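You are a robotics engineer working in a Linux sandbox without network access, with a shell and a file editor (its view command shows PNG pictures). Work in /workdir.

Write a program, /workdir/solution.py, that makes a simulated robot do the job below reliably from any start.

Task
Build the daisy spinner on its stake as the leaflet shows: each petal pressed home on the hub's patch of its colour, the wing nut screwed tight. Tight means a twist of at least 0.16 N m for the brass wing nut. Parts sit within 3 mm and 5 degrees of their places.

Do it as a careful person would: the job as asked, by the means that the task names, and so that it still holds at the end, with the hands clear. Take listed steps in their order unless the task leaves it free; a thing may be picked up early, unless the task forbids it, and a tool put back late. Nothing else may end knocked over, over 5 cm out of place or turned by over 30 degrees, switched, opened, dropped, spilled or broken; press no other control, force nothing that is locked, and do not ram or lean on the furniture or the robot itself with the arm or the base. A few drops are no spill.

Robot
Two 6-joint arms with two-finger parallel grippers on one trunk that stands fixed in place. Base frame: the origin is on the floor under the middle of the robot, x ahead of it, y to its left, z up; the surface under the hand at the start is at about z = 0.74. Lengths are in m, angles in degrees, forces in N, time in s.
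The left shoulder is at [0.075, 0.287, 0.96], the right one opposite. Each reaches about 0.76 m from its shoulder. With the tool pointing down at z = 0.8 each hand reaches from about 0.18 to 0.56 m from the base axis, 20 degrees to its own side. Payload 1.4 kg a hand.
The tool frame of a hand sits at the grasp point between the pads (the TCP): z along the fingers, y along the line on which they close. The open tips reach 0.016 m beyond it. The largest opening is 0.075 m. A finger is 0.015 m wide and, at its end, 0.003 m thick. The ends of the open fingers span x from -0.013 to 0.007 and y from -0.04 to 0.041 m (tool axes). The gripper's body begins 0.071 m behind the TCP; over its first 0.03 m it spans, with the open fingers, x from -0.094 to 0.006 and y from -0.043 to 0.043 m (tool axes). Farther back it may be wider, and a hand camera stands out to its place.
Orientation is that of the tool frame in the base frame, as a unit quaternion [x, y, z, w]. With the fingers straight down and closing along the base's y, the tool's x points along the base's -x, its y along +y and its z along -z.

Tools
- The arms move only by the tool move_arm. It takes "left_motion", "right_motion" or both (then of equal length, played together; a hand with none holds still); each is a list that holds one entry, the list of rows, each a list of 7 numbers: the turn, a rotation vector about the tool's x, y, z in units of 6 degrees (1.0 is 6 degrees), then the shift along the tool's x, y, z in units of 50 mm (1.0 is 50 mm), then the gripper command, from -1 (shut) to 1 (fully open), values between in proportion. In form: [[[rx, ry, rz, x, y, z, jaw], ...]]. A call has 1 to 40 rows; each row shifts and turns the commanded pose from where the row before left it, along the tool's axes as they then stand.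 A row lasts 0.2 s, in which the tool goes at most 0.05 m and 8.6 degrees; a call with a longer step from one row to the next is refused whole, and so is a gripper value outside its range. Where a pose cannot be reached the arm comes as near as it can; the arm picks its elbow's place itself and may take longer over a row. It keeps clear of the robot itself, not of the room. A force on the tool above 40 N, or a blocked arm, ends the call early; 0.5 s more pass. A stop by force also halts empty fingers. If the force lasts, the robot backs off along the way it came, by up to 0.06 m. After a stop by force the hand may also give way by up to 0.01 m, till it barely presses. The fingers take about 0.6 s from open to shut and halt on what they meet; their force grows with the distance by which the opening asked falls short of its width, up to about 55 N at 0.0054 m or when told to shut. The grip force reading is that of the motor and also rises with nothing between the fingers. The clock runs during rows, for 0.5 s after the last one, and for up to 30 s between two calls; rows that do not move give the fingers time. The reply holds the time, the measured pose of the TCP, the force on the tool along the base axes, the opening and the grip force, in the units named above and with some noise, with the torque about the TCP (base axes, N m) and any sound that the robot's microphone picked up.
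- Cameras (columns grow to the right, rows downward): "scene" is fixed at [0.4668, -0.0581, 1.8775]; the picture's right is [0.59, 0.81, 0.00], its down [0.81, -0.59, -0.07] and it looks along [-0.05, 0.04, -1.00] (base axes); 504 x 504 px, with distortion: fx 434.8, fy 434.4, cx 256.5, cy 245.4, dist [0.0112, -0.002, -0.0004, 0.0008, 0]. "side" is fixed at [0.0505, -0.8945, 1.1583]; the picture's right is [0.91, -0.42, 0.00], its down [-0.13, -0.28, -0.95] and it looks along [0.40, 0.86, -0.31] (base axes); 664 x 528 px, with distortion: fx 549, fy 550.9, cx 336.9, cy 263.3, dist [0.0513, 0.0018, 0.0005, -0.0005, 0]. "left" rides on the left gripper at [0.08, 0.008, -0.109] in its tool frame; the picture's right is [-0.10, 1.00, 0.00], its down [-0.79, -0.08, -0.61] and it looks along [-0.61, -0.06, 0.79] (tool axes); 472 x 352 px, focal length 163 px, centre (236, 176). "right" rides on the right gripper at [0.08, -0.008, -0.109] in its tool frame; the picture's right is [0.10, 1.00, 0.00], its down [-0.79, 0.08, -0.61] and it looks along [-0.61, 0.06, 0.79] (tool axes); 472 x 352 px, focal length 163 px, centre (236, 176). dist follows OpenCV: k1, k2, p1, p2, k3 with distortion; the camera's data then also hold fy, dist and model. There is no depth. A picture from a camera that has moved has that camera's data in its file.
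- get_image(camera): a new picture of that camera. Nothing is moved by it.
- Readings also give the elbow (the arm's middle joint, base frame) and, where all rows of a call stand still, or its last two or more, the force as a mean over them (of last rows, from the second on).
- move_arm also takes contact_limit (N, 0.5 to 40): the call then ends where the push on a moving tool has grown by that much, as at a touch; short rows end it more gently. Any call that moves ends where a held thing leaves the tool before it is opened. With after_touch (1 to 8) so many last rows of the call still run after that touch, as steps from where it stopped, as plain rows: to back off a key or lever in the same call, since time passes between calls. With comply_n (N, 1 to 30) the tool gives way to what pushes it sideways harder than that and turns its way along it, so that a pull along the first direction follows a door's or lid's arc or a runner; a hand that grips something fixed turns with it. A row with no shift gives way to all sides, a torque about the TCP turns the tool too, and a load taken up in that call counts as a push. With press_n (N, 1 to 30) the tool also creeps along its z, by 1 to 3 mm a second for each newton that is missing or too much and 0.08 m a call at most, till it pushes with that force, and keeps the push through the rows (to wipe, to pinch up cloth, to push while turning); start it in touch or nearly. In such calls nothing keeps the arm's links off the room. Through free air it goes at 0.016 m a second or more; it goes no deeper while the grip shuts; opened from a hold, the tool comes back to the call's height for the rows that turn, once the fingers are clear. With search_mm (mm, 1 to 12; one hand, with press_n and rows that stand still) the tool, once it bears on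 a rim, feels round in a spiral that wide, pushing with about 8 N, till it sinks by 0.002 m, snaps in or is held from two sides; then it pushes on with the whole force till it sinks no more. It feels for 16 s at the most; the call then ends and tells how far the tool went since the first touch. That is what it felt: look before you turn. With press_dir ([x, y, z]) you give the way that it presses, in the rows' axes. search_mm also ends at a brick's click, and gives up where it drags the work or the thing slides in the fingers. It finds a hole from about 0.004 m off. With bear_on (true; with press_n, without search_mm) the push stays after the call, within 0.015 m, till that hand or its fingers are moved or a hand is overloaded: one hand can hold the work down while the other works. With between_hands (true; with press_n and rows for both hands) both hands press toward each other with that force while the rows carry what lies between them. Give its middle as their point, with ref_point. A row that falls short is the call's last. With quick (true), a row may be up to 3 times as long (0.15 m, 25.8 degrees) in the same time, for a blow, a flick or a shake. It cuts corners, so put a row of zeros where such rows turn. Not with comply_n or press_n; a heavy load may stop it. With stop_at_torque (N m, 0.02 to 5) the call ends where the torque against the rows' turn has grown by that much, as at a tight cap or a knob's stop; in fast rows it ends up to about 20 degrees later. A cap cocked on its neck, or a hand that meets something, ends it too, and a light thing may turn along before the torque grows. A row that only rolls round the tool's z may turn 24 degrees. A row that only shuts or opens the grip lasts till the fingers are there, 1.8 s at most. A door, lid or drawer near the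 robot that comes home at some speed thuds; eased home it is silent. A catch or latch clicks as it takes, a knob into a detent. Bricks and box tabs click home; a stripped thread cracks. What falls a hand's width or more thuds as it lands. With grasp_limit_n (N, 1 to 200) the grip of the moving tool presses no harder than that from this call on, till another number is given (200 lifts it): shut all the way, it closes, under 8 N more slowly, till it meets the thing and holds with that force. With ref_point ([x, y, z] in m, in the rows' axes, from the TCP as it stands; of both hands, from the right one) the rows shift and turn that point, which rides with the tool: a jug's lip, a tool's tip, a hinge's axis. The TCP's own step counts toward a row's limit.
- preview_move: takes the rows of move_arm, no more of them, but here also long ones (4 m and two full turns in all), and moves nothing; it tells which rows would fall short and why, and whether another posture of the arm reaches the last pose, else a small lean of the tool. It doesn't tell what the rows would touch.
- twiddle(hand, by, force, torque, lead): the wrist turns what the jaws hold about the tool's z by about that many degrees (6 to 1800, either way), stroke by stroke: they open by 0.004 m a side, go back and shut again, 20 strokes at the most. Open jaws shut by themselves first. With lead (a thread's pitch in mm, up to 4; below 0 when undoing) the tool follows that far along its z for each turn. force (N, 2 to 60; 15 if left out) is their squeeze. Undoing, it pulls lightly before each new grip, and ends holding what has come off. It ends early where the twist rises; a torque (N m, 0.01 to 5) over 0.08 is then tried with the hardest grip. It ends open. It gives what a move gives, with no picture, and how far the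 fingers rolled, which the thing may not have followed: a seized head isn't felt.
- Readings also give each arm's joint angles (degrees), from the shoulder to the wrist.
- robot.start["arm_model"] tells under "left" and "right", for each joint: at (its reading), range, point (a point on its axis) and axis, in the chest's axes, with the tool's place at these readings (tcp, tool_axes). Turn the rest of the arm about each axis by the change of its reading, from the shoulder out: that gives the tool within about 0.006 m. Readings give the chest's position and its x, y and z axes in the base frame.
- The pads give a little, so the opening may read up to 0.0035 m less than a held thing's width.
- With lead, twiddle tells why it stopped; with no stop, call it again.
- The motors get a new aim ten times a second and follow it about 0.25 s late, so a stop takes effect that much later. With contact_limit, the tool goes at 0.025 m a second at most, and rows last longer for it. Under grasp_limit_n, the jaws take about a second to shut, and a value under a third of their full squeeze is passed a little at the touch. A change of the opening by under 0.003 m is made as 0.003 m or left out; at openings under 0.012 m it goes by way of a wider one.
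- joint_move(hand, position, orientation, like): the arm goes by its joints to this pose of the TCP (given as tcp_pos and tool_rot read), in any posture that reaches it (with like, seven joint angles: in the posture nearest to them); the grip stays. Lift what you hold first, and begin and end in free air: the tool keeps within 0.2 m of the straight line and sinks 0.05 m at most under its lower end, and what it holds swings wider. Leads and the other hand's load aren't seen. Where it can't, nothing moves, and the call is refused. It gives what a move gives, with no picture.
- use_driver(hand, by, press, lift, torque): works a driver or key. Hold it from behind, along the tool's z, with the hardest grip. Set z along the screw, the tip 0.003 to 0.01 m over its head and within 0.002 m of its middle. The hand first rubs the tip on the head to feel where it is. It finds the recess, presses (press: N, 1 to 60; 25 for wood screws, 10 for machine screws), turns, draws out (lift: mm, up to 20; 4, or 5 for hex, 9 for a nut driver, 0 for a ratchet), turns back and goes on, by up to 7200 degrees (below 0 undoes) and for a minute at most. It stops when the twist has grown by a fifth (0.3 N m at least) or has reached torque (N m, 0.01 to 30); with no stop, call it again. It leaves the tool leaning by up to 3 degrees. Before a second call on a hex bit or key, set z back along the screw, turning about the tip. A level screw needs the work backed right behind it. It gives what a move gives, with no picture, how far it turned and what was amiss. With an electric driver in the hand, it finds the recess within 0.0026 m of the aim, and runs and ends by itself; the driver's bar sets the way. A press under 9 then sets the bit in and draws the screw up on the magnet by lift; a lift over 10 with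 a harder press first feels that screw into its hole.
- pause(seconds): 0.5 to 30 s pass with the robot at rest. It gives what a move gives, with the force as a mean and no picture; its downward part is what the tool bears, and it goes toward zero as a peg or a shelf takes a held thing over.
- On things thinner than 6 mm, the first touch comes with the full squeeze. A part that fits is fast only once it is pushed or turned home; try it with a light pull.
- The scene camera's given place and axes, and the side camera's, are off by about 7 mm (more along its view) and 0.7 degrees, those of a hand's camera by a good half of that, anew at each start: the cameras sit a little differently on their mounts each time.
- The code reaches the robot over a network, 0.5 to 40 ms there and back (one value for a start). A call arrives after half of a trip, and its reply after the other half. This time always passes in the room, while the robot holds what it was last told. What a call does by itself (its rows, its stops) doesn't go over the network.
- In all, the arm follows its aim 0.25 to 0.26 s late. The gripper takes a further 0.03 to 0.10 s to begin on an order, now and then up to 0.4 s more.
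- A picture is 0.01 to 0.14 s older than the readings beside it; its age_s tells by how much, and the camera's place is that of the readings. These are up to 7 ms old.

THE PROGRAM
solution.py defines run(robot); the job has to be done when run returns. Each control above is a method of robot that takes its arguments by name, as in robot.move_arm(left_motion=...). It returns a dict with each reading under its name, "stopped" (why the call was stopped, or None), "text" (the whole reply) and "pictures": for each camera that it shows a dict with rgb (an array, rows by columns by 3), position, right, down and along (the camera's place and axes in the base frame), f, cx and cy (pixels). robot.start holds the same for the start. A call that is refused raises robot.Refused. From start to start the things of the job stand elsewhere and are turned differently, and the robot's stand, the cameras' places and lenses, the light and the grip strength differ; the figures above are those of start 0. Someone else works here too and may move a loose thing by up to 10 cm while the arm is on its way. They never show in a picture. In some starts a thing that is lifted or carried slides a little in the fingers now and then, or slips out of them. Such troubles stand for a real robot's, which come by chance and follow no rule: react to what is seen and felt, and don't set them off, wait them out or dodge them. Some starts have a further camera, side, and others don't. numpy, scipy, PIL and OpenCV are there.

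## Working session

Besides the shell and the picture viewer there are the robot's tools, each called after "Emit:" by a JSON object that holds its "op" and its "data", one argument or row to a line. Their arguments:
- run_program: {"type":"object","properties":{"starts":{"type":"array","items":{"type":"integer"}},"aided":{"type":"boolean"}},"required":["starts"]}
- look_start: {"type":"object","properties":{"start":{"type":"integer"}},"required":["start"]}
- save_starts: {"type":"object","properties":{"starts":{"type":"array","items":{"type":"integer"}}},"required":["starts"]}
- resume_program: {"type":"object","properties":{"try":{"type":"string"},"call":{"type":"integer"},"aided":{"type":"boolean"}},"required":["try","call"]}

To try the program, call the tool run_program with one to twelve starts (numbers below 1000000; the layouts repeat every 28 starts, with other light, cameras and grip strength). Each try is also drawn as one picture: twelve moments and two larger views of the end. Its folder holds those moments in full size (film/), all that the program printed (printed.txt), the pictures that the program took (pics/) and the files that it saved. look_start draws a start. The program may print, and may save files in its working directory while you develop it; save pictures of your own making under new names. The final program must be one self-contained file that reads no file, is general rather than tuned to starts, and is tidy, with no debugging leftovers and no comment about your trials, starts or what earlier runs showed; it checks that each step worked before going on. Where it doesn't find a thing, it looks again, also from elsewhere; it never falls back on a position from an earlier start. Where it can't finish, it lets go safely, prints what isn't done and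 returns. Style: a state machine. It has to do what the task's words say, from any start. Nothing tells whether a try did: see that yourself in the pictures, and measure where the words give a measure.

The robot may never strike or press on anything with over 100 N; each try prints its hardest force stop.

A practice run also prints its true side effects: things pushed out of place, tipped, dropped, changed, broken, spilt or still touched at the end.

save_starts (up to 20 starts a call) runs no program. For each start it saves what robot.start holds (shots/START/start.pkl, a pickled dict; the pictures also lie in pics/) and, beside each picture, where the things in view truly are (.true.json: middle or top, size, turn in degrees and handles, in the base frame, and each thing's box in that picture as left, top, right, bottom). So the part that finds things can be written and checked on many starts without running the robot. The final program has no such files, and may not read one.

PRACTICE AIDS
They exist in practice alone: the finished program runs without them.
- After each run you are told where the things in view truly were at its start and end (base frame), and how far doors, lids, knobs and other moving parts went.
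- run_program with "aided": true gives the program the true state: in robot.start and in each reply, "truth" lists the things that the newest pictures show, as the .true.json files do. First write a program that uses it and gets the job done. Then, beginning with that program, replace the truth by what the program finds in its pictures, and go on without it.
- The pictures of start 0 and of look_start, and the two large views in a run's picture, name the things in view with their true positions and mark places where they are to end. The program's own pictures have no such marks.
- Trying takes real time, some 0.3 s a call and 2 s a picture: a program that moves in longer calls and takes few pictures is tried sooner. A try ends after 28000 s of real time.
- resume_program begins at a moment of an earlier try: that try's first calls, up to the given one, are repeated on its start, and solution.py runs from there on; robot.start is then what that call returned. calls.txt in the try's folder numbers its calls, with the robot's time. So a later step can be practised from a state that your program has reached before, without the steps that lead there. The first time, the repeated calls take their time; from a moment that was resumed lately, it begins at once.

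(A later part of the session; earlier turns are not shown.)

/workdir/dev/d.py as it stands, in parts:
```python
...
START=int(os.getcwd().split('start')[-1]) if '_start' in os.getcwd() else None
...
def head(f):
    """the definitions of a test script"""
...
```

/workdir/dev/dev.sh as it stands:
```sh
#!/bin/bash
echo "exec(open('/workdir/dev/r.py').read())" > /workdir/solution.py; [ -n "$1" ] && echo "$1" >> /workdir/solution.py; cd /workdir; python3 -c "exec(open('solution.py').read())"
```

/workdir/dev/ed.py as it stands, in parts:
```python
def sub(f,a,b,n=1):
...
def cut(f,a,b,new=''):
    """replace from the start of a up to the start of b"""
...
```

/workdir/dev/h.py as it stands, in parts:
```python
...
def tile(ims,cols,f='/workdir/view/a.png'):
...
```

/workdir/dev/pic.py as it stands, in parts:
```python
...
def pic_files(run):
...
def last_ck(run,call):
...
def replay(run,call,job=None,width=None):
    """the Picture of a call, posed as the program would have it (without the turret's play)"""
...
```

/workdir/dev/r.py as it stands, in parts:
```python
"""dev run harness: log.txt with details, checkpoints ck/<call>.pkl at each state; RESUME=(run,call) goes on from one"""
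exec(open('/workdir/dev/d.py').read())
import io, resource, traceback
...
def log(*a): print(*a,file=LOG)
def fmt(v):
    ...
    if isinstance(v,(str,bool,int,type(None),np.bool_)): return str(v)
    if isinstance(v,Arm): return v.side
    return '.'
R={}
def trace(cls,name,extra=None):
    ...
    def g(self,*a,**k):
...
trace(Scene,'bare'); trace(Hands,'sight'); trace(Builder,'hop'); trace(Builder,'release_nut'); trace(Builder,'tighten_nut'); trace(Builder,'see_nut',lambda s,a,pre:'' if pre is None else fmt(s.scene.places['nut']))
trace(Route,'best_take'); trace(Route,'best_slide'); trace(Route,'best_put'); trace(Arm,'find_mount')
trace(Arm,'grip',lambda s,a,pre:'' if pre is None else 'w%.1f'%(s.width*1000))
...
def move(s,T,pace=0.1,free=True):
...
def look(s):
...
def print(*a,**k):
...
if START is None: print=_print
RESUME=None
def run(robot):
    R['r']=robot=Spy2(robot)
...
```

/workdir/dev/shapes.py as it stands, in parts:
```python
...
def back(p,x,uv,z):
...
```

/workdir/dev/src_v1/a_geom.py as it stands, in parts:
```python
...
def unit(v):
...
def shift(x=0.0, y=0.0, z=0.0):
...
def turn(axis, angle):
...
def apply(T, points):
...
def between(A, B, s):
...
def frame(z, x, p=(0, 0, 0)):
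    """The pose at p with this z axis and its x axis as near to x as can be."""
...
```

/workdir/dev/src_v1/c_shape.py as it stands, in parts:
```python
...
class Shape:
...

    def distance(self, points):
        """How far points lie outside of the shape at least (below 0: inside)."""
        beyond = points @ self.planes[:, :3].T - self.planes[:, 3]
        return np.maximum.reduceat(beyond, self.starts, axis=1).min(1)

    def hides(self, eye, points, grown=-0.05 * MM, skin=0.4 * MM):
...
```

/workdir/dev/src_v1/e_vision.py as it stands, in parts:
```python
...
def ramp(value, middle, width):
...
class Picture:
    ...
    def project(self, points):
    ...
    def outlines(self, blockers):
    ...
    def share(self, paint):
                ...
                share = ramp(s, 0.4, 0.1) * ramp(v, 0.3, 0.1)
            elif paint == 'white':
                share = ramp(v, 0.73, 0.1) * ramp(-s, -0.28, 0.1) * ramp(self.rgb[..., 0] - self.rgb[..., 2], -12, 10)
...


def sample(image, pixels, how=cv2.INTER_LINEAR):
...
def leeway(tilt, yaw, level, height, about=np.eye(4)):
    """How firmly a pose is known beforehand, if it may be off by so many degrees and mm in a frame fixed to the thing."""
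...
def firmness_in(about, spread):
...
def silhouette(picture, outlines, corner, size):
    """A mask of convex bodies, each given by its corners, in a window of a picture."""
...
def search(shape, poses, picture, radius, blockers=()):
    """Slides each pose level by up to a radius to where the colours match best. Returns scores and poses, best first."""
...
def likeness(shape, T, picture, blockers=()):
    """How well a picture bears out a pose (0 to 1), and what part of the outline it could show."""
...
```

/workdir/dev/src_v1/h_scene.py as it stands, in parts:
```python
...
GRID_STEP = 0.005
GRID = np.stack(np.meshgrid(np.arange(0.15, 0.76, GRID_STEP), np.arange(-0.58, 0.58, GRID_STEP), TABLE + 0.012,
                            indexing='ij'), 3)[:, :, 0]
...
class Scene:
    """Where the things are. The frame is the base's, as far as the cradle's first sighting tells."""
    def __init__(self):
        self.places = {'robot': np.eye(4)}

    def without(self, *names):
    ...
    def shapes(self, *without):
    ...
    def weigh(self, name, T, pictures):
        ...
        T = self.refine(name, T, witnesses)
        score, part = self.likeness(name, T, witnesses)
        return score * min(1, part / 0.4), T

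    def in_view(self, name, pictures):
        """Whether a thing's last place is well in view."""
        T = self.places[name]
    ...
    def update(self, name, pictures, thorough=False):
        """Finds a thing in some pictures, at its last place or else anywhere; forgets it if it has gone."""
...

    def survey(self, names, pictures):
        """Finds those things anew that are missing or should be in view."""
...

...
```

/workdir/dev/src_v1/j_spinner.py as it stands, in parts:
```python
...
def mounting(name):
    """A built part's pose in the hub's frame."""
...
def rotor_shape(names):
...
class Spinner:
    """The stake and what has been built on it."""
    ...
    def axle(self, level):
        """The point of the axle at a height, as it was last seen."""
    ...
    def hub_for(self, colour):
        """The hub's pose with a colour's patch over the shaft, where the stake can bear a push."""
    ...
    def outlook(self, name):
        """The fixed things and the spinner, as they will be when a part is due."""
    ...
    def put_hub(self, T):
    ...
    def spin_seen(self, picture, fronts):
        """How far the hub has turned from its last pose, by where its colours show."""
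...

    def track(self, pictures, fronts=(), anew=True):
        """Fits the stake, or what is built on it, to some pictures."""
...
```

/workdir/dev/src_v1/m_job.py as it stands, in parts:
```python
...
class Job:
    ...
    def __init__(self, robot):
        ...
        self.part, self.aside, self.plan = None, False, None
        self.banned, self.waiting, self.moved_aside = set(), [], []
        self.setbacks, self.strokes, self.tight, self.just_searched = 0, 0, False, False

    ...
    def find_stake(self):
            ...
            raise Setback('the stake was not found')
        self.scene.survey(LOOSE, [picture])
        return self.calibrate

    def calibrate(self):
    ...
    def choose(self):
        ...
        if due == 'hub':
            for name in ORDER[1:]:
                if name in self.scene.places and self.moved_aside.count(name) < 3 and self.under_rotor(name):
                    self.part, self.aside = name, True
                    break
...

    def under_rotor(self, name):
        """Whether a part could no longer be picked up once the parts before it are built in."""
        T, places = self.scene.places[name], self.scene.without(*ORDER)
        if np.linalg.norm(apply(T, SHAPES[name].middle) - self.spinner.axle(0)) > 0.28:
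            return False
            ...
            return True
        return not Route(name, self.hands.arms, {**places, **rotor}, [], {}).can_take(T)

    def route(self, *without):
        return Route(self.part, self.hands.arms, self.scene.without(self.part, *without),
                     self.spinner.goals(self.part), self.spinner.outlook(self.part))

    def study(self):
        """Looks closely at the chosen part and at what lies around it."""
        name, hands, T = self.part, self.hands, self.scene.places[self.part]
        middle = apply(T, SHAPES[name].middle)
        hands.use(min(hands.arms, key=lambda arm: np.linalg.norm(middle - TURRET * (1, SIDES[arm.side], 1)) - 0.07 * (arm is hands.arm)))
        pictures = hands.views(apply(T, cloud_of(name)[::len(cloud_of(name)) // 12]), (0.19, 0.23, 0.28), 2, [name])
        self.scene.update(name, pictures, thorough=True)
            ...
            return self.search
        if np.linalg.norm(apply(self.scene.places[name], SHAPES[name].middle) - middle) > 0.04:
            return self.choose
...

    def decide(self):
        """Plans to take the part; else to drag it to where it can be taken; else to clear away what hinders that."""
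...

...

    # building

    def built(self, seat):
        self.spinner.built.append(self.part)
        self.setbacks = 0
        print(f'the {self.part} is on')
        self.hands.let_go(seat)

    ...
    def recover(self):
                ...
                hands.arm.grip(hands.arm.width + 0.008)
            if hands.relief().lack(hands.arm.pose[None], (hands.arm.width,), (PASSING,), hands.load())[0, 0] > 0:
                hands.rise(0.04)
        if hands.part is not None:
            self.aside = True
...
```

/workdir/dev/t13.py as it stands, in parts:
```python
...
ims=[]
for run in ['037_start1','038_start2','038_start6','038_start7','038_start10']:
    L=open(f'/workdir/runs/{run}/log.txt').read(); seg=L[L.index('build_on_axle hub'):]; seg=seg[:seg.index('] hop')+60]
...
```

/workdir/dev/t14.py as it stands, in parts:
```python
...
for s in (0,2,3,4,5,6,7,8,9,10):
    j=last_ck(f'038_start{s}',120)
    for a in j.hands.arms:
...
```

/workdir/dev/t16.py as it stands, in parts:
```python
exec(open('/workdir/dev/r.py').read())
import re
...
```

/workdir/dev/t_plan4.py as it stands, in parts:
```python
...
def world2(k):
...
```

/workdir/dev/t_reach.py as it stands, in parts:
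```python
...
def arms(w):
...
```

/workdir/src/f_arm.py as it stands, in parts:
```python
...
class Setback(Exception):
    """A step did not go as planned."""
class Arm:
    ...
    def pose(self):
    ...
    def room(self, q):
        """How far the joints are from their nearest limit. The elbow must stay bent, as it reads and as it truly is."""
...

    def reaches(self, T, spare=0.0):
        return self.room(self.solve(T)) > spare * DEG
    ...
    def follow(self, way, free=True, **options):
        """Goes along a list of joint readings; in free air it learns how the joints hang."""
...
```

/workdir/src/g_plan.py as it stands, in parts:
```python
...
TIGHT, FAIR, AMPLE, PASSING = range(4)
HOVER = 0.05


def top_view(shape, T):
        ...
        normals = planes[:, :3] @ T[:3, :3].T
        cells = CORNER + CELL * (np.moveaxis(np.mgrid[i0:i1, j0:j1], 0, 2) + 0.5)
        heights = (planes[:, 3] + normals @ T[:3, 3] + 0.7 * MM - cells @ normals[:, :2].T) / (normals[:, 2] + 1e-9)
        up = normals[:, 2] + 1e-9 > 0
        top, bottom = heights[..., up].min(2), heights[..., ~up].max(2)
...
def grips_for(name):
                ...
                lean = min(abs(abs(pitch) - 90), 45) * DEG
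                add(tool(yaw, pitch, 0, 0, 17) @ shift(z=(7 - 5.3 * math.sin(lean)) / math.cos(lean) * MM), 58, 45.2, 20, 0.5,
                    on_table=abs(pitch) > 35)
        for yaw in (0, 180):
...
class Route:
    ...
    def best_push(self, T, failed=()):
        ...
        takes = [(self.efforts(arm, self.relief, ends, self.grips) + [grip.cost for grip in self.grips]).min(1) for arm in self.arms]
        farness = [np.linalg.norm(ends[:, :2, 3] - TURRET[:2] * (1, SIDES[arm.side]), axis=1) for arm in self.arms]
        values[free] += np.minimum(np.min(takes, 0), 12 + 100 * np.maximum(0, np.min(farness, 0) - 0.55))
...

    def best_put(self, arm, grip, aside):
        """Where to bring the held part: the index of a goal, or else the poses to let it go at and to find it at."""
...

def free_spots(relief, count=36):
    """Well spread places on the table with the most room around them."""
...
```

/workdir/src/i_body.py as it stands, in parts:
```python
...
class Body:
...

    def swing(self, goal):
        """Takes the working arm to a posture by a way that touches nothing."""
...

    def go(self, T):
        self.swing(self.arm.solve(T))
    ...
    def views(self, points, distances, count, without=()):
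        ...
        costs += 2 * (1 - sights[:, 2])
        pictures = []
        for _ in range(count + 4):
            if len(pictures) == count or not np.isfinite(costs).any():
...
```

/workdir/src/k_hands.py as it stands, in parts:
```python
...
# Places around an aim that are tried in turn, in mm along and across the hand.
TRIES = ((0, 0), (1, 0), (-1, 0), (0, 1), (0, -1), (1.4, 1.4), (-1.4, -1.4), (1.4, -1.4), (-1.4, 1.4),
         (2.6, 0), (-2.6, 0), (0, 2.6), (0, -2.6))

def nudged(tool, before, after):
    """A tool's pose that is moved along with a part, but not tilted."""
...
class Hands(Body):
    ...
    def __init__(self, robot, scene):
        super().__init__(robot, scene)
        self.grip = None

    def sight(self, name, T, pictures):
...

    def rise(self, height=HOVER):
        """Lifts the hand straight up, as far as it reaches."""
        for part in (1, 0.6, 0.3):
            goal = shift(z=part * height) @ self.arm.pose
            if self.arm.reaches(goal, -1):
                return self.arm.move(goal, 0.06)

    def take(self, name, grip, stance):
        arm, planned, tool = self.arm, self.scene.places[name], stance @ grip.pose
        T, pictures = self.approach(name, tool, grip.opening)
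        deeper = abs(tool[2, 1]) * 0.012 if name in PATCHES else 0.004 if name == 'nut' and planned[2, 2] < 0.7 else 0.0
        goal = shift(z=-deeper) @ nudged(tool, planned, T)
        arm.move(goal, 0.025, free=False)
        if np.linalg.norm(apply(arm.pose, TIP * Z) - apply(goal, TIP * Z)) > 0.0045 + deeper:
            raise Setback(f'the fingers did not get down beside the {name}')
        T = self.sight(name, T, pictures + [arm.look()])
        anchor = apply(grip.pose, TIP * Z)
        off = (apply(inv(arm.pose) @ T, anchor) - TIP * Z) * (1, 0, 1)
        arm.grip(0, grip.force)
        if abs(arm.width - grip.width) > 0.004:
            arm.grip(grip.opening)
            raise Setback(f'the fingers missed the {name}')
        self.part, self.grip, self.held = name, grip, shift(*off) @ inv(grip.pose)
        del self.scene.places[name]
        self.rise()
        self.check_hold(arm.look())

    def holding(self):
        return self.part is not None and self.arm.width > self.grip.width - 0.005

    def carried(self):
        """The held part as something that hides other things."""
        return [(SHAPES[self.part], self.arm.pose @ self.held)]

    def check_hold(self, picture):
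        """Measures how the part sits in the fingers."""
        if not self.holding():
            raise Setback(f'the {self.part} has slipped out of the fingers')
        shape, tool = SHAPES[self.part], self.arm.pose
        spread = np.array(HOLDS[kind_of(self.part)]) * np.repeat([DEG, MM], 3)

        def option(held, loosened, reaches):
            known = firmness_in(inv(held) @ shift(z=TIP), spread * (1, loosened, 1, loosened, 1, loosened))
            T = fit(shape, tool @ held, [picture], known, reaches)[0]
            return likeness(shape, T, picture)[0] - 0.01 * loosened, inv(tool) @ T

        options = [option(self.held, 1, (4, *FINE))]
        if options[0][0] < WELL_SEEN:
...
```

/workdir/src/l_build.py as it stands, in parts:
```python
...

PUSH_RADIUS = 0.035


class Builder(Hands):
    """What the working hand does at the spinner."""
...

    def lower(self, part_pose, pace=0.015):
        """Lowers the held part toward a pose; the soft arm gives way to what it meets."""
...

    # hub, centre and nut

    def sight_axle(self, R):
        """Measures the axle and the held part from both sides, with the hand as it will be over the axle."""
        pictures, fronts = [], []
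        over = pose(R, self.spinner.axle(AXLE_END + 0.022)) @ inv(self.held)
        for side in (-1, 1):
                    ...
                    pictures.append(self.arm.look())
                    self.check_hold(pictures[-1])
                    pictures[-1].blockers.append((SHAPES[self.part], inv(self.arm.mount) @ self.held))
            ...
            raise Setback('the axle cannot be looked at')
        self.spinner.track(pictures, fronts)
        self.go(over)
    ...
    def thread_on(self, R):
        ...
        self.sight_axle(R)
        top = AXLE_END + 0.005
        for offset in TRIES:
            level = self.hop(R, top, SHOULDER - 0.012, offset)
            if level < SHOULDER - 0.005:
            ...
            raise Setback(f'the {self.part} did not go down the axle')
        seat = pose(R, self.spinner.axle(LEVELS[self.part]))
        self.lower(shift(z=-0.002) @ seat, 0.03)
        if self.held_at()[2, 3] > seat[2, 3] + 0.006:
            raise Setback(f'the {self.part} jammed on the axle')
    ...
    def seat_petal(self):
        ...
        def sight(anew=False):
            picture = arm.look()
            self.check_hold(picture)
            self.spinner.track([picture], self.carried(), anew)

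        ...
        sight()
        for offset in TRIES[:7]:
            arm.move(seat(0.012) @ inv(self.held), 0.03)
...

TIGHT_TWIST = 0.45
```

```bash
cd /workdir && python3 - <<'P'
exec(open('dev/ed.py').read())
sub('g',""", 58, 45.2, 20, 0.5,
                    on_table=abs(pitch) > 35)""",", 58, 45.2, 20, 0.5)")
sub('g',"HOVER = 0.05\n","HOVER = 0.05\nCELL_PLACES = CORNER + CELL * (np.moveaxis(np.indices(CELLS), 0, 2) + 0.5)\n")
sub('g',"        cells = CORNER + CELL * (np.moveaxis(np.mgrid[i0:i1, j0:j1], 0, 2) + 0.5)\n        heights = (planes[:, 3] + normals @ T[:3, 3] + 0.7 * MM - cells @ normals[:, :2].T) / (normals[:, 2] + 1e-9)\n",
"        heights = planes[:, 3] + normals @ T[:3, 3] + 0.7 * MM - CELL_PLACES[i0:i1, j0:j1] @ normals[:, :2].T\n        heights /= normals[:, 2] + 1e-9\n")
cut('g',"def free_spots",None,'''def free_spots(relief, count=40):
    """Well spread places on the table with the most room around them."""
    x, y = np.moveaxis(CELL_PLACES, 2, 0)
    bare = (relief.widened[0] <= TABLE + 1e-4) & (x > 0.19)
    around = np.minimum(cv2.distanceTransform(bare.astype(np.uint8), cv2.DIST_L2, 5) * CELL, 0.07)
    merit = np.where((around > 0.03) & (x < 0.62) & (abs(y) < 0.52), around - 0.12 * np.hypot(x - 0.36, y), -np.inf)
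    spots = []
    while len(spots) < count and np.isfinite(merit.max()):
        k = np.unravel_index(merit.argmax(), merit.shape)
        spots.append((x[k], y[k]))
        merit[np.hypot(x - x[k], y - y[k]) < 0.04] = -np.inf
    return spots
''')
cut('g',"    def best_put(self, arm, grip, aside):","def free_spots",'''    def rough_drops(self):
        """Slanted and raised poses from which the part falls into each rest: the poses, their costs and their rests."""
        middle = SHAPES[self.name].middle
        drops = [(shift(z=lift) @ set_down(self.name, rest @ about(middle, rot(tilt))),
                  3 + np.linalg.norm(tilt) / (15 * DEG) + lift / 0.004, k)
                 for k, rest in enumerate(self.rests) for tilt in ROUGH_TILTS for lift in (0, 0.006)]
        return (np.array(column) for column in zip(*drops))

    def best_put(self, arm, grip, aside, failed=()):
        """The pose to bring the held part to and, unless it is built in there, the pose that it will come to rest in."""
        def relay(drops, costs, rests):
            costs = costs + self.efforts(arm, self.spot_relief, drops, [grip])[:, 0] + repeats(arm, drops @ grip.pose, failed)
            k = (costs + self.values[rests]).argmin()
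            return REGRIP + costs[k] + self.values[rests[k]], drops[k], self.rests[rests[k]]

        goals = np.array([T for T, _ in self.goals])
        builds = self.building(arm, [grip])[:, 0] + repeats(arm, goals @ grip.pose, failed) + (np.inf if aside else 0)
        options = [(builds.min(), goals[builds.argmin()], None)]
        if builds.min() > REGRIP:
            self.find_rests()
            options.append(relay(self.drops, self.drop_costs, self.drop_rests))
            if min(option[0] for option in options) > self.values.min() + 3 * REGRIP:
                options.append(relay(*self.rough_drops()))
        cost, drop, rest = min(options, key=lambda option: option[0])
        if not np.isfinite(cost):
            raise Setback(f'the {self.name} cannot be put anywhere with this grip')
        return drop, rest


''')
# ---- vision: table
sub('e',"            elif paint == 'white':","""            elif paint == 'table':
                share = ramp(-abs(h - 208), -45, 20) * ramp(s, 0.045, 0.03) * ramp(-s, -0.25, 0.06) * ramp(v, 0.3, 0.1)
            elif paint == 'white':""")
sub('h',"        self.places = {'robot': np.eye(4)}\n","        self.places, self.off_table = {'robot': np.eye(4)}, None\n")
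sub('h',"    def survey(self, names, pictures):",'''    def find_table(self, picture):
        """Marks the cells of the map that show neither the bare table top nor a known thing on it."""
        known = silhouette(picture, picture.outlines(self.shapes('robot', 'leaflet')), (0, 0), picture.size)
        bare = cv2.morphologyEx((picture.share('table') > 0.5).astype(np.uint8), cv2.MORPH_OPEN, np.ones((5, 5)))
        top = cv2.morphologyEx(bare | cv2.dilate(known, np.ones((5, 5))), cv2.MORPH_CLOSE, np.ones((7, 7)))
        pieces = ndimage.label(top)[0]
        top = np.pad(pieces == np.bincount(pieces[pieces > 0]).argmax(), 1).astype(np.uint8)
        pixels = picture.project(np.column_stack([CELL_PLACES.reshape(-1, 2), np.full(CELLS.prod(), TABLE)]))
        self.off_table = sample(cv2.erode(top, np.ones((7, 7))), pixels.reshape(*CELLS, 2) + 1, cv2.INTER_NEAREST) == 0

    def survey(self, names, pictures):''')
sub('h',"np.arange(-0.58, 0.58, GRID_STEP)","np.arange(-0.62, 0.62, GRID_STEP)")
sub('h',"np.arange(0.15, 0.76, GRID_STEP)","np.arange(0.12, 0.82, GRID_STEP)")
sub('h',"""        score, part = self.likeness(name, T, witnesses)
        return score * min(1, part / 0.4), T
""","""        score, part = self.likeness(name, T, witnesses)
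        if name != STAND and 'stake' in self.places:
            score *= 1 - np.mean(SHAPES['stake'].distance(apply(inv(self.places['stake']) @ T, cloud_of(name))) < 0.004)
        return score * min(1, part / 0.4), T
""")
P
cat > dev/t18.py <<'P'
exec(open('/workdir/dev/r.py').read())
ims=[]
for run in ['037_start1']+[f'038_start{s}' for s in (0,2,3,4,5,6,7,8,9,10)]:
    F=pic_files(run); n=[k for k,f in F.items() if 'scene' in f][0]; p=replay(run,n); job=last_ck(run,n+1); sc=job.scene; sc.find_table(p)
    px=p.project(np.column_stack([CELL_PLACES.reshape(-1,2),np.full(CELLS.prod(),TABLE)])).reshape(*CELLS,2)
    im=np.clip(sample(p.rgb,px),0,255).astype(np.uint8).copy(); im[sc.off_table]=im[sc.off_table]//2+np.array([100,0,0],np.uint8)
    for x,y in free_spots(Relief({**sc.places,'rotor':sc.places['stake']},sc.off_table)): cv2.circle(im,(int((y+0.8)/CELL),int((x+0.1)/CELL)),4,(255,255,0),-1)
    im=cv2.resize(im[50:500][::-1,::-1],None,fx=0.5,fy=0.5,interpolation=cv2.INTER_AREA); cv2.putText(im,run[9:],(5,20),0,0.6,(255,255,0),2); ims.append(im)
tile(ims,3)
P
python3 dev/t18.py && echo ok
```

```text
Traceback (most recent call last):
  File "/workdir/dev/t18.py", line 4, in <module>
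    F=pic_files(run); n=[k for k,f in F.items() if 'scene' in f][0]; p=replay(run,n); job=last_ck(run,n+1); sc=job.scene; sc.find_table(p)
                                                                                                                          ~~~~~~~~~~~~~^^^
  File "/workdir/src/h_scene.py", line 197, in find_table
    known = silhouette(picture, picture.outlines(self.shapes('robot', 'leaflet')), (0, 0), picture.size)
                                                 ~~~~~~~~~~~^^^^^^^^^^^^^^^^^^^^
  File "/workdir/src/h_scene.py", line 60, in shapes
    return [(SHAPES[name], T) for name, T in self.without(*without).items()]
             ~~~~~~^^^^^^
KeyError: 'left rack'
```

```bash
cd /workdir && sed -i "s/\['037_start1'\]+//" dev/t18.py && python3 dev/t18.py && echo ok
```

```text
ok
```

View /workdir/view/a.png

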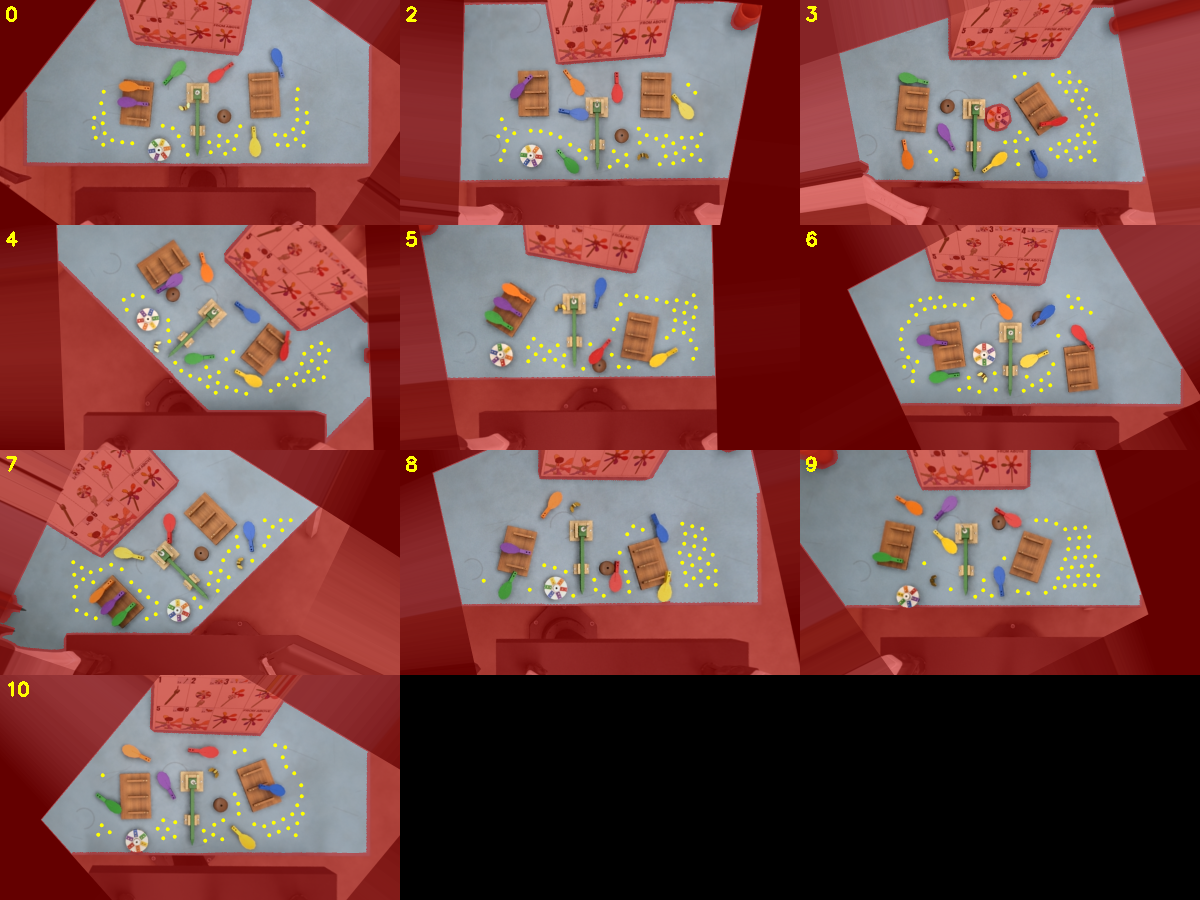

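```bash
cd /workdir && python3 - <<'P'
exec(open('dev/ed.py').read())
sub('g',"def free_spots(relief, count=40):","def free_spots(relief, count=48):")
sub('g',"CELL, 0.07)\n    merit = np.where((around > 0.03) & (x < 0.62) & (abs(y) < 0.52), around - 0.12 * np.hypot(x - 0.36, y), -np.inf)",
"CELL, 0.05)\n    merit = np.where((around > 0.024) & (x < 0.62) & (abs(y) < 0.52), around - 0.15 * np.hypot(x - 0.36, y), -np.inf)")
# ---- body
cut('i',"    def swing(self, goal):","    def go(self, T):",'''    def rise(self, height=HOVER):
        """Lifts the hand straight up as far as it reaches, or else draws it up and back."""
        arm = self.arm
        for part in (1, 0.7, 0.4):
            goal = shift(z=part * height) @ arm.pose
            if arm.reaches(goal, -1):
                return arm.move(goal, 0.06)
        arm.follow(arm.arc(raised(arm.side, arm.joints, 0.6 * height, 0.002)), free=False)

    def get_clear(self):
        """Lifts the hand till there is room all round it and its load."""
        for _ in range(3):
            if self.relief().lack(self.arm.pose[None], (self.arm.width,), (PASSING,), self.load())[0, 0] > 0:
                self.rise(0.035)

    def swing(self, goal):
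        """Takes the working arm to a posture by a way that touches nothing."""
        if self.arm.room(goal) < -1 * DEG:
            raise Setback(f'the {self.arm.side} arm cannot take that posture')
        for _ in range(2):
            for way in ways(self.arm, self.relief(), goal, self.load())[:4]:
                if self.arm.allowed(way):
                    return self.arm.follow(way)
            self.get_clear()
        raise Setback(f'there is no free way for the {self.arm.side} arm')

''')
# ---- hands
cut('k',"    def rise(self, height=HOVER):",None,'''    def take(self, name, grip, stance):
        arm, planned, tool = self.arm, self.scene.places[name], stance @ grip.pose
        T, pictures = self.approach(name, tool, grip.opening)
        low = grip.on_table or (name == 'nut' and planned[2, 2] < 0.7)
        deeper = 0.004 * low + 0.4 * grip.opening * abs(tool[2, 1])
        goal = shift(z=-deeper) @ nudged(tool, planned, T)
        arm.move(goal, 0.025, free=False)
        if np.linalg.norm(apply(arm.pose, TIP * Z) - apply(goal, TIP * Z)) > 0.005 + deeper:
            raise Setback(f'the fingers did not get down beside the {name}')
        lay = inv(arm.pose) @ self.sight(name, T, pictures + [arm.look()])
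        off = (apply(lay @ grip.pose, TIP * Z) - TIP * Z) * (1, 0, 1)
        arm.grip(0, grip.force)
        if not 0.6 * grip.width < arm.width < grip.opening - 0.003:
            arm.grip(grip.opening)
            raise Setback(f'the fingers missed the {name}')
        self.part, self.grip, self.held = name, grip, shift(*off) @ inv(grip.pose)
        del self.scene.places[name]
        self.rise()
        guesses = [] if self.fits() else [between(self.held, lay, part) for part in (0.5, 1)]
        if guesses and name in PATCHES:
            guesses += [self.held @ about(BAR, rot(X * roll * DEG)) for roll in (-38, 38, -90, 90)]
        self.check_hold(arm.look(), guesses)

    def holding(self):
        return self.part is not None and self.arm.width > 1 * MM

    def fits(self):
        """Whether the fingers stand as far apart as they should in this grip."""
        return abs(self.arm.width - self.grip.width) < (1.2 if self.part in PATCHES else 3) * MM

    def carried(self):
        """The held part as something that hides other things."""
        return [(SHAPES[self.part], self.arm.pose @ self.held)]

    def check_hold(self, picture, guesses=()):
        """Measures how the part sits in the fingers, and notes whether that is well enough to build it in."""
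        if not self.holding():
            raise Setback(f'the {self.part} has slipped out of the fingers')
        shape, tool = SHAPES[self.part], self.arm.pose
        spread = np.array(HOLDS[kind_of(self.part)]) * np.repeat([DEG, MM], 3)

        def option(held, sliding, reaches):
            twisting = 1 if self.fits() else sliding
            known = firmness_in(inv(held) @ shift(z=TIP), spread * (twisting, sliding, twisting, sliding, 1, sliding))
            T = fit(shape, tool @ held, [picture], known, reaches)[0]
            return likeness(shape, T, picture)[0] - 0.01 * sliding, inv(tool) @ T

        options = [option(self.held, 1, (4, *FINE))]
        if options[0][0] < WELL_SEEN or guesses:
            slid = [about(TIP * Z, rot(Y * pitch * DEG)) @ self.held for pitch in (0, -15, 15, -35, 35)]
            options += [option(held, 4, COARSE + FINE) for held in (*guesses, *slid)]
        score, held = max(options, key=lambda option: option[0])
        if score > 0.3:
            self.held = held
        self.square = score > 0.3 and self.fits()
        return score

    def check_square(self, picture):
        self.check_hold(picture)
        if not self.square:
            raise Setback(f'the {self.part} does not sit right in the fingers')

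    def let_go(self, place):
        """Opens the fingers just enough, and takes them up and away from the part."""
        self.scene.places[self.part], self.part = place, None
        self.arm.grip(max(self.grip.release, self.arm.width + 0.006))
        self.rise()

    def set_down(self, drop, rest):
        """Sets the held part down, unless it has slid or something has come to lie at that place."""
        arm, held = self.arm, self.held
        self.go(shift(z=HOVER) @ drop @ inv(held))
        picture = arm.look()
        self.check_hold(picture)
        if gap(held, self.held)[1] > 8 * DEG:
            return False
        tool = drop @ inv(self.held)
        fingers = apply(tool, hand_clouds(round(self.grip.release / MM))[0])
        points = np.vstack([apply(rest, cloud_of(self.part)), fingers[fingers[:, 2] < TABLE + 0.025]])
        points = np.unique(np.round(points[:, :2] / 0.004), axis=0) * 0.004
        if not self.scene.bare(np.column_stack([points, np.full(len(points), TABLE + 0.002)]), picture, self.carried()):
            return False
        arm.move(shift(z=0.012) @ tool, 0.06)
        arm.move(shift(z=-0.003) @ tool, 0.02, free=False)
        self.let_go(rest)
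        return True

    def push(self, name, tool, by):
        """Sets the shut fingertips down behind a part and pushes it over the table."""
        arm, planned = self.arm, self.scene.places[name]
        T = self.approach(name, tool, 0.0)[0]
        tool = shift(*apply(T, SHAPES[name].middle) - apply(planned, SHAPES[name].middle)) @ tool
        arm.move(shift(z=-0.001) @ tool, 0.025, free=False)
        if arm.pose[2, 3] > tool[2, 3] + 0.005:
            raise Setback(f'the fingertips did not get down behind the {name}')
        self.scene.places[name] = at_rest(name, by @ planned)
        arm.move(shift(*by[:3, 3] + 0.005 * unit(by[:3, 3])) @ tool, 0.03, free=False)
        arm.move(by @ tool, 0.03, free=False)
        self.rise()
''')
sub('k',"        self.grip = None\n","        self.grip, self.square = None, False\n")
# ---- spinner
cut('j',"    def track(self, pictures",None,'''    def track_stake(self, pictures):
        """Fits the cradle to some pictures, and then the stake that lies loose in it."""
        T = self.places['stake']
        T = (search(SHAPES[STAND], [T], pictures[0], 0.015) or [(0, T)])[0][1]
        T = fit(SHAPES[STAND], T, pictures, leeway(1, 2, 6, 4), COARSE)[0]
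        cradle = fit(SHAPES['cradle'], T, pictures, leeway(1, 2, 6, 4), FINE, [(SHAPES['stake'], T)])[0]
        score = np.mean([likeness(SHAPES['cradle'], cradle, picture, [(SHAPES['stake'], cradle)])[0] for picture in pictures])
        if score < 0.3:
            raise Setback('the cradle was not seen where it should be')
        self.places['cradle'] = cradle
        self.places['stake'] = fit(SHAPES['stake'], cradle, pictures, leeway(0.3, 0.5, 2, 0.3), (FINE[0], *FINE),
                                   [(SHAPES['cradle'], cradle)])[0]
        return score

    def track(self, pictures, fronts=(), anew=True):
        """Fits the stake, or what is built on it, to some pictures."""
        if not self.built:
            return self.track_stake(pictures)
        fronts, name, T = list(fronts), 'centre' if 'centre' in self.built else 'hub', self.places['hub']
        if anew:
            shape, T = rotor_shape(self.rotor), T @ turn(Z, self.spin_seen(pictures[0], fronts))
            T = (search(shape, [T], pictures[0], 0.02, fronts) or [(0, T)])[0][1]
            T = fit(shape, frame(Z, T[:3, 0], T[:3, 3]), pictures, leeway(1.5, 5, 8, 3), COARSE[1:], fronts)[0]
        fronts += [(SHAPES[other], T @ mounting(other)) for other in self.rotor if other != name]
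        known = leeway(1.5, 3, 3, 2.5) if anew else leeway(1, 2, 2, 1)
        T = fit(SHAPES[name], T @ mounting(name), pictures, known, (FINE[0], *FINE), fronts)[0]
        score = np.mean([likeness(SHAPES[name], T, picture, fronts)[0] for picture in pictures])
        if score < 0.3:
            raise Setback(f'the {name} was not seen where it should be')
        self.put_hub(T @ inv(mounting(name)))
        return score
''')
# ---- build
sub('l',"        pictures, fronts = [], []\n","        pictures = []\n")
sub('l',"self.spinner.track(pictures, fronts)","self.spinner.track(pictures)")
sub('l',"self.check_hold(pictures[-1])","self.check_square(pictures[-1])")
sub('l',"            self.check_hold(picture)\n","            self.check_square(picture)\n")
cut('l',"        top = AXLE_END + 0.005\n        for offset in TRIES:\n            level","        seat = pose(R, self.spinner.axle(LEVELS[self.part]))",'''        entry = next((offset for offset in 1.8 * TRIES[:9]
                      if self.hop(R, AXLE_END + 0.005, SHOULDER + 0.001, offset) < AXLE_END - 0.0055), None)
        if entry is None or all(self.hop(R, SHOULDER + 0.004, SHOULDER - 0.012, entry + offset) > SHOULDER - 0.005
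                                for offset in TRIES[:9]):
            raise Setback(f'the {self.part} did not go down the axle')
''')
sub('l',"        seat = pose(R, self.spinner.axle(LEVELS[self.part]))\n        self.lower(shift(z=-0.002) @ seat, 0.03)\n",
"        seat = pose(R, self.spinner.axle(LEVELS[self.part]))\n        self.arm.move(beside(shift(z=-0.002) @ seat @ inv(self.held), *entry / 2), 0.03, free=False)\n")
cut('l',"    def lower(self, part_pose","    # hub, centre and nut")
sub('l',"for offset in TRIES[:7]:","for offset in TRIES[:9]:")
sub('l',"\n\n\nTIGHT_TWIST = 0.45","")
sub('l',"PUSH_RADIUS = 0.035\n","PUSH_RADIUS = 0.035\n# The twist read at the wrist, friction included, at which the nut is surely tight.\nTIGHT_TWIST = 0.45\n")
cut('k',"TRIES = ((0, 0)","def nudged",'''TRIES = np.array([(0, 0), (1, 0), (-1, 0), (0, 1), (0, -1), (1.4, 1.4), (-1.4, -1.4), (1.4, -1.4), (-1.4, 1.4),
                  (2.6, 0), (-2.6, 0), (0, 2.6), (0, -2.6)])


''')
# ---- job
sub('m',"self.banned, self.waiting, self.moved_aside = set(), [], []","self.failed, self.waiting, self.moved_aside = [], [], []")
sub('m',"        self.scene.survey(LOOSE, [picture])\n","        self.scene.survey(LOOSE, [picture])\n        self.scene.find_table(picture)\n")
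sub('m','''            for name in ORDER[1:]:
                if name in self.scene.places and self.moved_aside.count(name) < 3 and self.under_rotor(name):
''','''            for name in sorted((name for name in ORDER[1:] if name in self.scene.places), key=self.distance):
                if self.moved_aside.count(name) < 3 and self.under_rotor(name):
''')
sub('m',"    def under_rotor(self, name):",'''    def middle(self, name):
        return apply(self.scene.places[name], SHAPES[name].middle)

    def distance(self, name):
        """How far a part is from the nearer arm."""
        return min(arm.distance(self.middle(name)) for arm in self.hands.arms)

    def under_rotor(self, name):''')
sub('f',"    def reaches(self, T, spare=0.0):",'''    def distance(self, points):
        """How far points are from the turret's axis."""
        return np.linalg.norm(points[..., :2] - TURRET[:2] * (1, SIDES[self.side]), axis=-1)

    def reaches(self, T, spare=0.0):''')
sub('g',"[np.linalg.norm(ends[:, :2, 3] - TURRET[:2] * (1, SIDES[arm.side]), axis=1) for arm in self.arms]","[arm.distance(ends[:, :3, 3]) for arm in self.arms]")
sub('m',"np.linalg.norm(apply(T, SHAPES[name].middle) - self.spinner.axle(0)) > 0.28","np.linalg.norm(self.middle(name) - self.spinner.axle(0)) > 0.28")
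sub('m',"{**places, **rotor}, [], {}).can_take(T)","{**places, **rotor}).can_take(T)")
cut('m',"    def route(self, *without):","    def study(self):",'''    def route(self, *without):
        fence = self.scene.off_table.copy()
        for name in self.waiting:
            if name in self.scene.places:
                fence |= np.linalg.norm(CELL_PLACES - self.middle(name)[:2], axis=2) < 0.1
        return Route(self.part, self.hands.arms, self.scene.without(self.part, *without), fence,
                     self.spinner.goals(self.part), self.spinner.outlook(self.part))

''')
sub('m','''        middle = apply(T, SHAPES[name].middle)
        hands.use(min(hands.arms, key=lambda arm: np.linalg.norm(middle - TURRET * (1, SIDES[arm.side], 1)) - 0.07 * (arm is hands.arm)))
''','''        middle = self.middle(name)
        hands.use(min(hands.arms, key=lambda arm: arm.distance(middle) - 0.07 * (arm is hands.arm)))
''')
sub('m',"np.linalg.norm(apply(self.scene.places[name], SHAPES[name].middle) - middle) > 0.04","np.linalg.norm(self.middle(name) - middle) > 0.04")
cut('m',"    def decide(self):","    # building",'''    def best_step(self, *without):
        """The cost, the state and the plan of the best way to take the part or to push it, were some things not there."""
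        T, route = self.scene.places[self.part], self.route(*without)
        cost, *plan = route.best_take(T, self.aside, self.failed)
        if cost > 3 * REGRIP:
            pushing, arm, tool, by = route.best_push(T, self.failed)
            if np.isfinite(pushing):
                pushing += REGRIP + min(route.best_take(at_rest(self.part, by @ T), self.aside)[0], 15 * REGRIP)
                if pushing < cost:
                    return pushing, self.push, (arm, tool, by)
        return cost, self.take, plan

    def decide(self):
        """Plans to take or push the part, or first to clear away another that hinders this."""
        name = self.part
        near = [other for other in self.scene.near(name, self.middle(name), 0.14) if other in ORDER and other in self.spinner.loose
                and other not in self.waiting and self.moved_aside.count(other) < 5]
        near.sort(key=lambda other: np.linalg.norm(self.middle(other) - self.middle(name)))
        hindrance = next((other for other in near if covers(other, name, self.scene.places)), None)
        if hindrance is None:
            cost, state, self.plan = self.best_step()
            if cost > 4.5 * REGRIP and near and self.best_step(*near)[0] < cost - 2.5 * REGRIP:
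                hindrance = next((other for other in near[:3] if self.best_step(other)[0] < cost - 2.5 * REGRIP), near[0])
            elif np.isfinite(cost):
                return state
            else:
                raise Setback(f'there is no way to get hold of the {name}')
        self.waiting.append(name)
        self.part, self.aside = hindrance, True
        return self.study

    # moving parts

    def push(self):
        arm, tool, by = self.plan
        self.failed.append((arm, tool))
        self.hands.use(arm)
        self.hands.push(self.part, tool, by)
        return self.study

    def take(self):
        arm, grip, stance = self.plan
        self.failed.append((arm, stance @ grip.pose))
        self.hands.use(arm)
        self.hands.take(self.part, grip, stance)
        self.failed.pop()
        return self.carry

    def carry(self):
        """Goes on to build the held part in, or sets it down where it can be taken better."""
        hands, route = self.hands, self.route()
        grip = replace(hands.grip, pose=inv(hands.held), width=max(hands.grip.width, hands.arm.width))
        try:
            drop, rest = route.best_put(hands.arm, grip, self.aside or not hands.square, self.failed)
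        except Setback:
            grip, hands.held = hands.grip, inv(hands.grip.pose)
            drop, rest = route.best_put(hands.arm, grip, True, self.failed)
        self.failed.append((hands.arm, drop @ grip.pose))
        if rest is None:
            self.plan = drop[:3, :3]
            return self.build_petal if self.part in PATCHES else self.build_on_axle
        done = hands.set_down(drop, rest)
        self.failed.pop()
        if not done:
            return self.carry
        self.moved_aside.append(self.part)
        return self.search if 'something' in self.scene.places else self.choose

''')
sub('m',"        self.setbacks = 0\n        print(f'the {self.part} is on')","        self.setbacks, self.failed = 0, []\n        print(f'the {self.part} is on')")
sub('m','''            if hands.relief().lack(hands.arm.pose[None], (hands.arm.width,), (PASSING,), hands.load())[0, 0] > 0:
                hands.rise(0.04)
''','''            hands.get_clear()
''')
sub('dev/r.py',"trace(Route,'best_slide')","trace(Route,'best_push')")
sub('dev/r.py',"    if isinstance(v,Arm): return v.side\n","    if isinstance(v,Arm): return v.side\n    if isinstance(v,Grip): return 'G(p%.0f %s o%.0f)'%(math.asin(np.clip(v.pose[0,2],-1,1))/DEG,(apply(v.pose,TIP*Z)*1000).round(),v.opening*1000)\n")
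P
cat > dev/t_sim.py <<'P'
"""the planning alone, with perfect hands"""
exec(open('/workdir/dev/d.py').read()); head('t_plan4')
class FR: Refused=KeyError
def sim(k,w=0):
    job=Job.__new__(Job); job.robot=FR; job.scene=sc=Scene(); job.spinner=sp=Spinner(sc); sc.places.update(world2(k)); sc.off_table=fence(sc.places)
    job.hands=h=Builder.__new__(Builder); h.arms=arms(w); h.scene=sc; h.spinner=sp; h.arm=None; h.part=None
    job.part,job.aside,job.plan=None,False,None; job.failed,job.waiting,job.moved_aside=[],[],[]; job.setbacks=0; job.tight=True; out=[]
    h.use=lambda a:setattr(h,'arm',a)
    def take(n,g,S): out.append(n[:3]+'-'+h.arm.side[0]+('!' if g.cost>3.9 or g.opening==0.042 else '')); h.part,h.grip,h.held,h.square=n,g,inv(g.pose),True; h.arm.width=g.width; del sc.places[n]
    def sd(d,r): out[-1]+='v'; sc.places[h.part]=r; h.part=None; return True
    def push(n,t,by): out.append('PUSH'+n); sc.places[n]=at_rest(n,by@sc.places[n])
    h.take,h.set_down,h.push=take,sd,push
    def build():
        n=job.part; sp.built.append(n); job.failed=[]; h.part=None; sc.places[n]=pose(job.plan,sp.axle(LEVELS[n]) if n!='hub' else apply(sc.places['stake'],0.036*Z)) if n=='hub' else sc.places['hub']@mounting(n); return job.choose
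    def th(): sp.put_hub(sp.hub_for(sp.due)); return job.choose
    job.build_petal=job.build_on_axle=build; job.turn_hub=th; job.study=job.decide
    st=job.choose
    try:
        while st and len(out)<40: st=st()
    except Setback as e: out.append('FAIL '+str(e))
    return out
for k in map(int,sys.argv[1:]):
    t0=time.time(); o=sim(k); print(k,'%.0fs'%(time.time()-t0),len(o),' '.join(o),flush=True)
P
(timeout 560 python3 dev/t_sim.py $(seq 0 2 27) > /tmp/a.txt 2>&1 &  timeout 560 python3 dev/t_sim.py $(seq 1 2 27) > /tmp/b.txt 2>&1; wait); cat /tmp/a.txt /tmp/b.txt
```

```text
0 23s 15 cen-rv nut-l!v gre-lv red-rv hub-r yel-r ora-l red-r pur-l blu-rv blu-l gre-l cen-l nut-lv nut-r
2 26s 16 cen-rv blu-lv red-rv ora-lv hub-l yel-r ora-l red-r pur-lv pur-l blu-l gre-l cen-r nut-rv nut-rv nut-l
4 5s 4 blu-rv cen-lv PUSHorange FAIL there is no way to get hold of the orange
6 17s 15 blu-rv cen-rv ora-rv hub-r yel-r ora-r red-rv red-r pur-lv pur-r blu-r gre-l cen-r nut-rv nut-r
8 18s 15 ora-lv PUSHnut nut-lv hub-l yel-rv yel-l ora-l cen-lv red-l pur-l blu-rv blu-l gre-l cen-l nut-l
10 18s 14 cen-rv pur-lv nut-lv red-lv hub-l yel-l ora-l red-l pur-l blu-rv blu-l gre-l cen-l nut-l
12 17s 14 gre-rv red-rv pur-l!v hub-l yel-rv yel-l ora-r red-r pur-r blu-r gre-r cen-r nut-lv nut-l
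14 30s 18 pur-lv nut-lv PUSHorange ora-lv hub-l yel-rv yel-l ora-l cen-lv red-l pur-l blu-rv blu-l gre-lv gre-l cen-l nut-lv nut-l
16 27s 14 red-rv ora-lv hub-r yel-r ora-l red-r pur-l blu-rv blu-r gre-l cen-r nut-rv nut-lv nut-r
18 13s 13 nut-rv pur-lv blu-rv hub-l yel-r ora-lv ora-l red-r pur-l blu-r gre-l cen-l nut-l
20 16s 15 ora-lv red-lv pur-lv blu-lv hub-l yel-rv yel-l ora-l red-l pur-l blu-l gre-l cen-r nut-rv nut-l
22 17s 13 pur-lv hub-l yel-l ora-l red-rv red-l pur-l blu-rv blu-l gre-l cen-l nut-rv nut-l
24 24s 15 PUSHnut nut-lv red-rv ora-lv hub-l yel-r ora-l red-l pur-lv pur-r blu-rv blu-l gre-l cen-l nut-l
26 26s 16 ora-lv cen-rv hub-l yel-l ora-l red-rv red-l pur-lv pur-l blu-rv blu-l gre-lv gre-l cen-l nut-rv nut-l
1 25s 15 pur-lv blu-rv cen-rv hub-l yel-rv yel-r ora-l red-r pur-l blu-l gre-l cen-l nut-lv nut-lv nut-l
3 16s 13 pur-lv cen-lv hub-l yel-r ora-l red-rv red-l pur-l blu-l gre-l cen-l nut-lv nut-l
5 21s 16 PUSHnut nut-lv blu-lv hub-l yel-rv yel-l ora-lv ora-l red-l pur-lv pur-l blu-l gre-lv gre-l cen-l nut-l
7 14s 13 cen-rv red-lv hub-l yel-l ora-l red-l pur-l blu-rv blu-l gre-l cen-l nut-rv nut-l
9 25s 17 pur-lv cen-lv ora-l!v PUSHred red-lv hub-l yel-l ora-l red-l pur-l blu-rv blu-l gre-lv gre-l cen-l nut-lv nut-l
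11 16s 14 pur-rv blu-rv red-rv hub-r yel-rv yel-l ora-l red-r pur-r blu-r gre-l cen-r nut-rv nut-l
13 27s 13 nut-lv hub-l yel-r ora-r red-lv red-l pur-l blu-rv blu-l gre-l cen-l nut-rv nut-l
15 20s 15 pur-lv nut-rv red-rv ora-rv hub-l yel-r ora-r red-l pur-l blu-rv blu-l gre-lv gre-r cen-l nut-r
17 20s 15 cen-rv ora-lv hub-l yel-l ora-l red-lv red-l pur-lv pur-l blu-rv blu-l gre-l cen-l nut-rv nut-l
19 16s 12 gre-lv nut-rv hub-l yel-l ora-l red-r pur-l blu-r gre-l cen-l nut-rv nut-l
21 19s 13 ora-lv hub-l yel-rv yel-l ora-l red-r pur-lv pur-l blu-r gre-l cen-l nut-rv nut-l
23 19s 14 pur-lv blu-rv hub-l yel-l ora-l red-rv red-l pur-l blu-l gre-lv gre-l cen-l nut-rv nut-l
25 30s 15 red-rv hub-l yel-rv yel-l ora-lv ora-l red-l pur-l blu-rv blu-l gre-l cen-l nut-rv nut-rv nut-l
27 28s 15 pur-lv cen-rv hub-l yel-l ora-l red-r pur-l blu-rv blu-l gre-lv gre-l cen-l nut-rv nut-rv nut-l
```

```bash
cd /workdir
python3 - <<'P'
exec(open('dev/ed.py').read())
sub('dev/r.py',"RESUME=None\n",'''_built=Job.built
def built(job,seat):
    _built(job,seat)
    if job.part in PATCHES and START is not None:
        p=job.hands.arm.look(); H=job.scene.places['hub']; B=[(SHAPES[n],H@mounting(n)) for n in job.spinner.built if n!='hub']
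        H=fit(SHAPES['hub'],H,[p],leeway(1.5,3,3,2.5),(4,*FINE),B)[0]; T=fit(SHAPES[job.part],H@mounting(job.part),[p],leeway(3,4,0.6,0.6),(4,*FINE))[0]
        log('   SEAT',job.part,tw(inv(H@mounting(job.part))@T).round(1))
Job.built=built
RESUME=None
''')
P
dev/dev.sh; cat solution.py
```

```text
exec(open('/workdir/dev/r.py').read())
```

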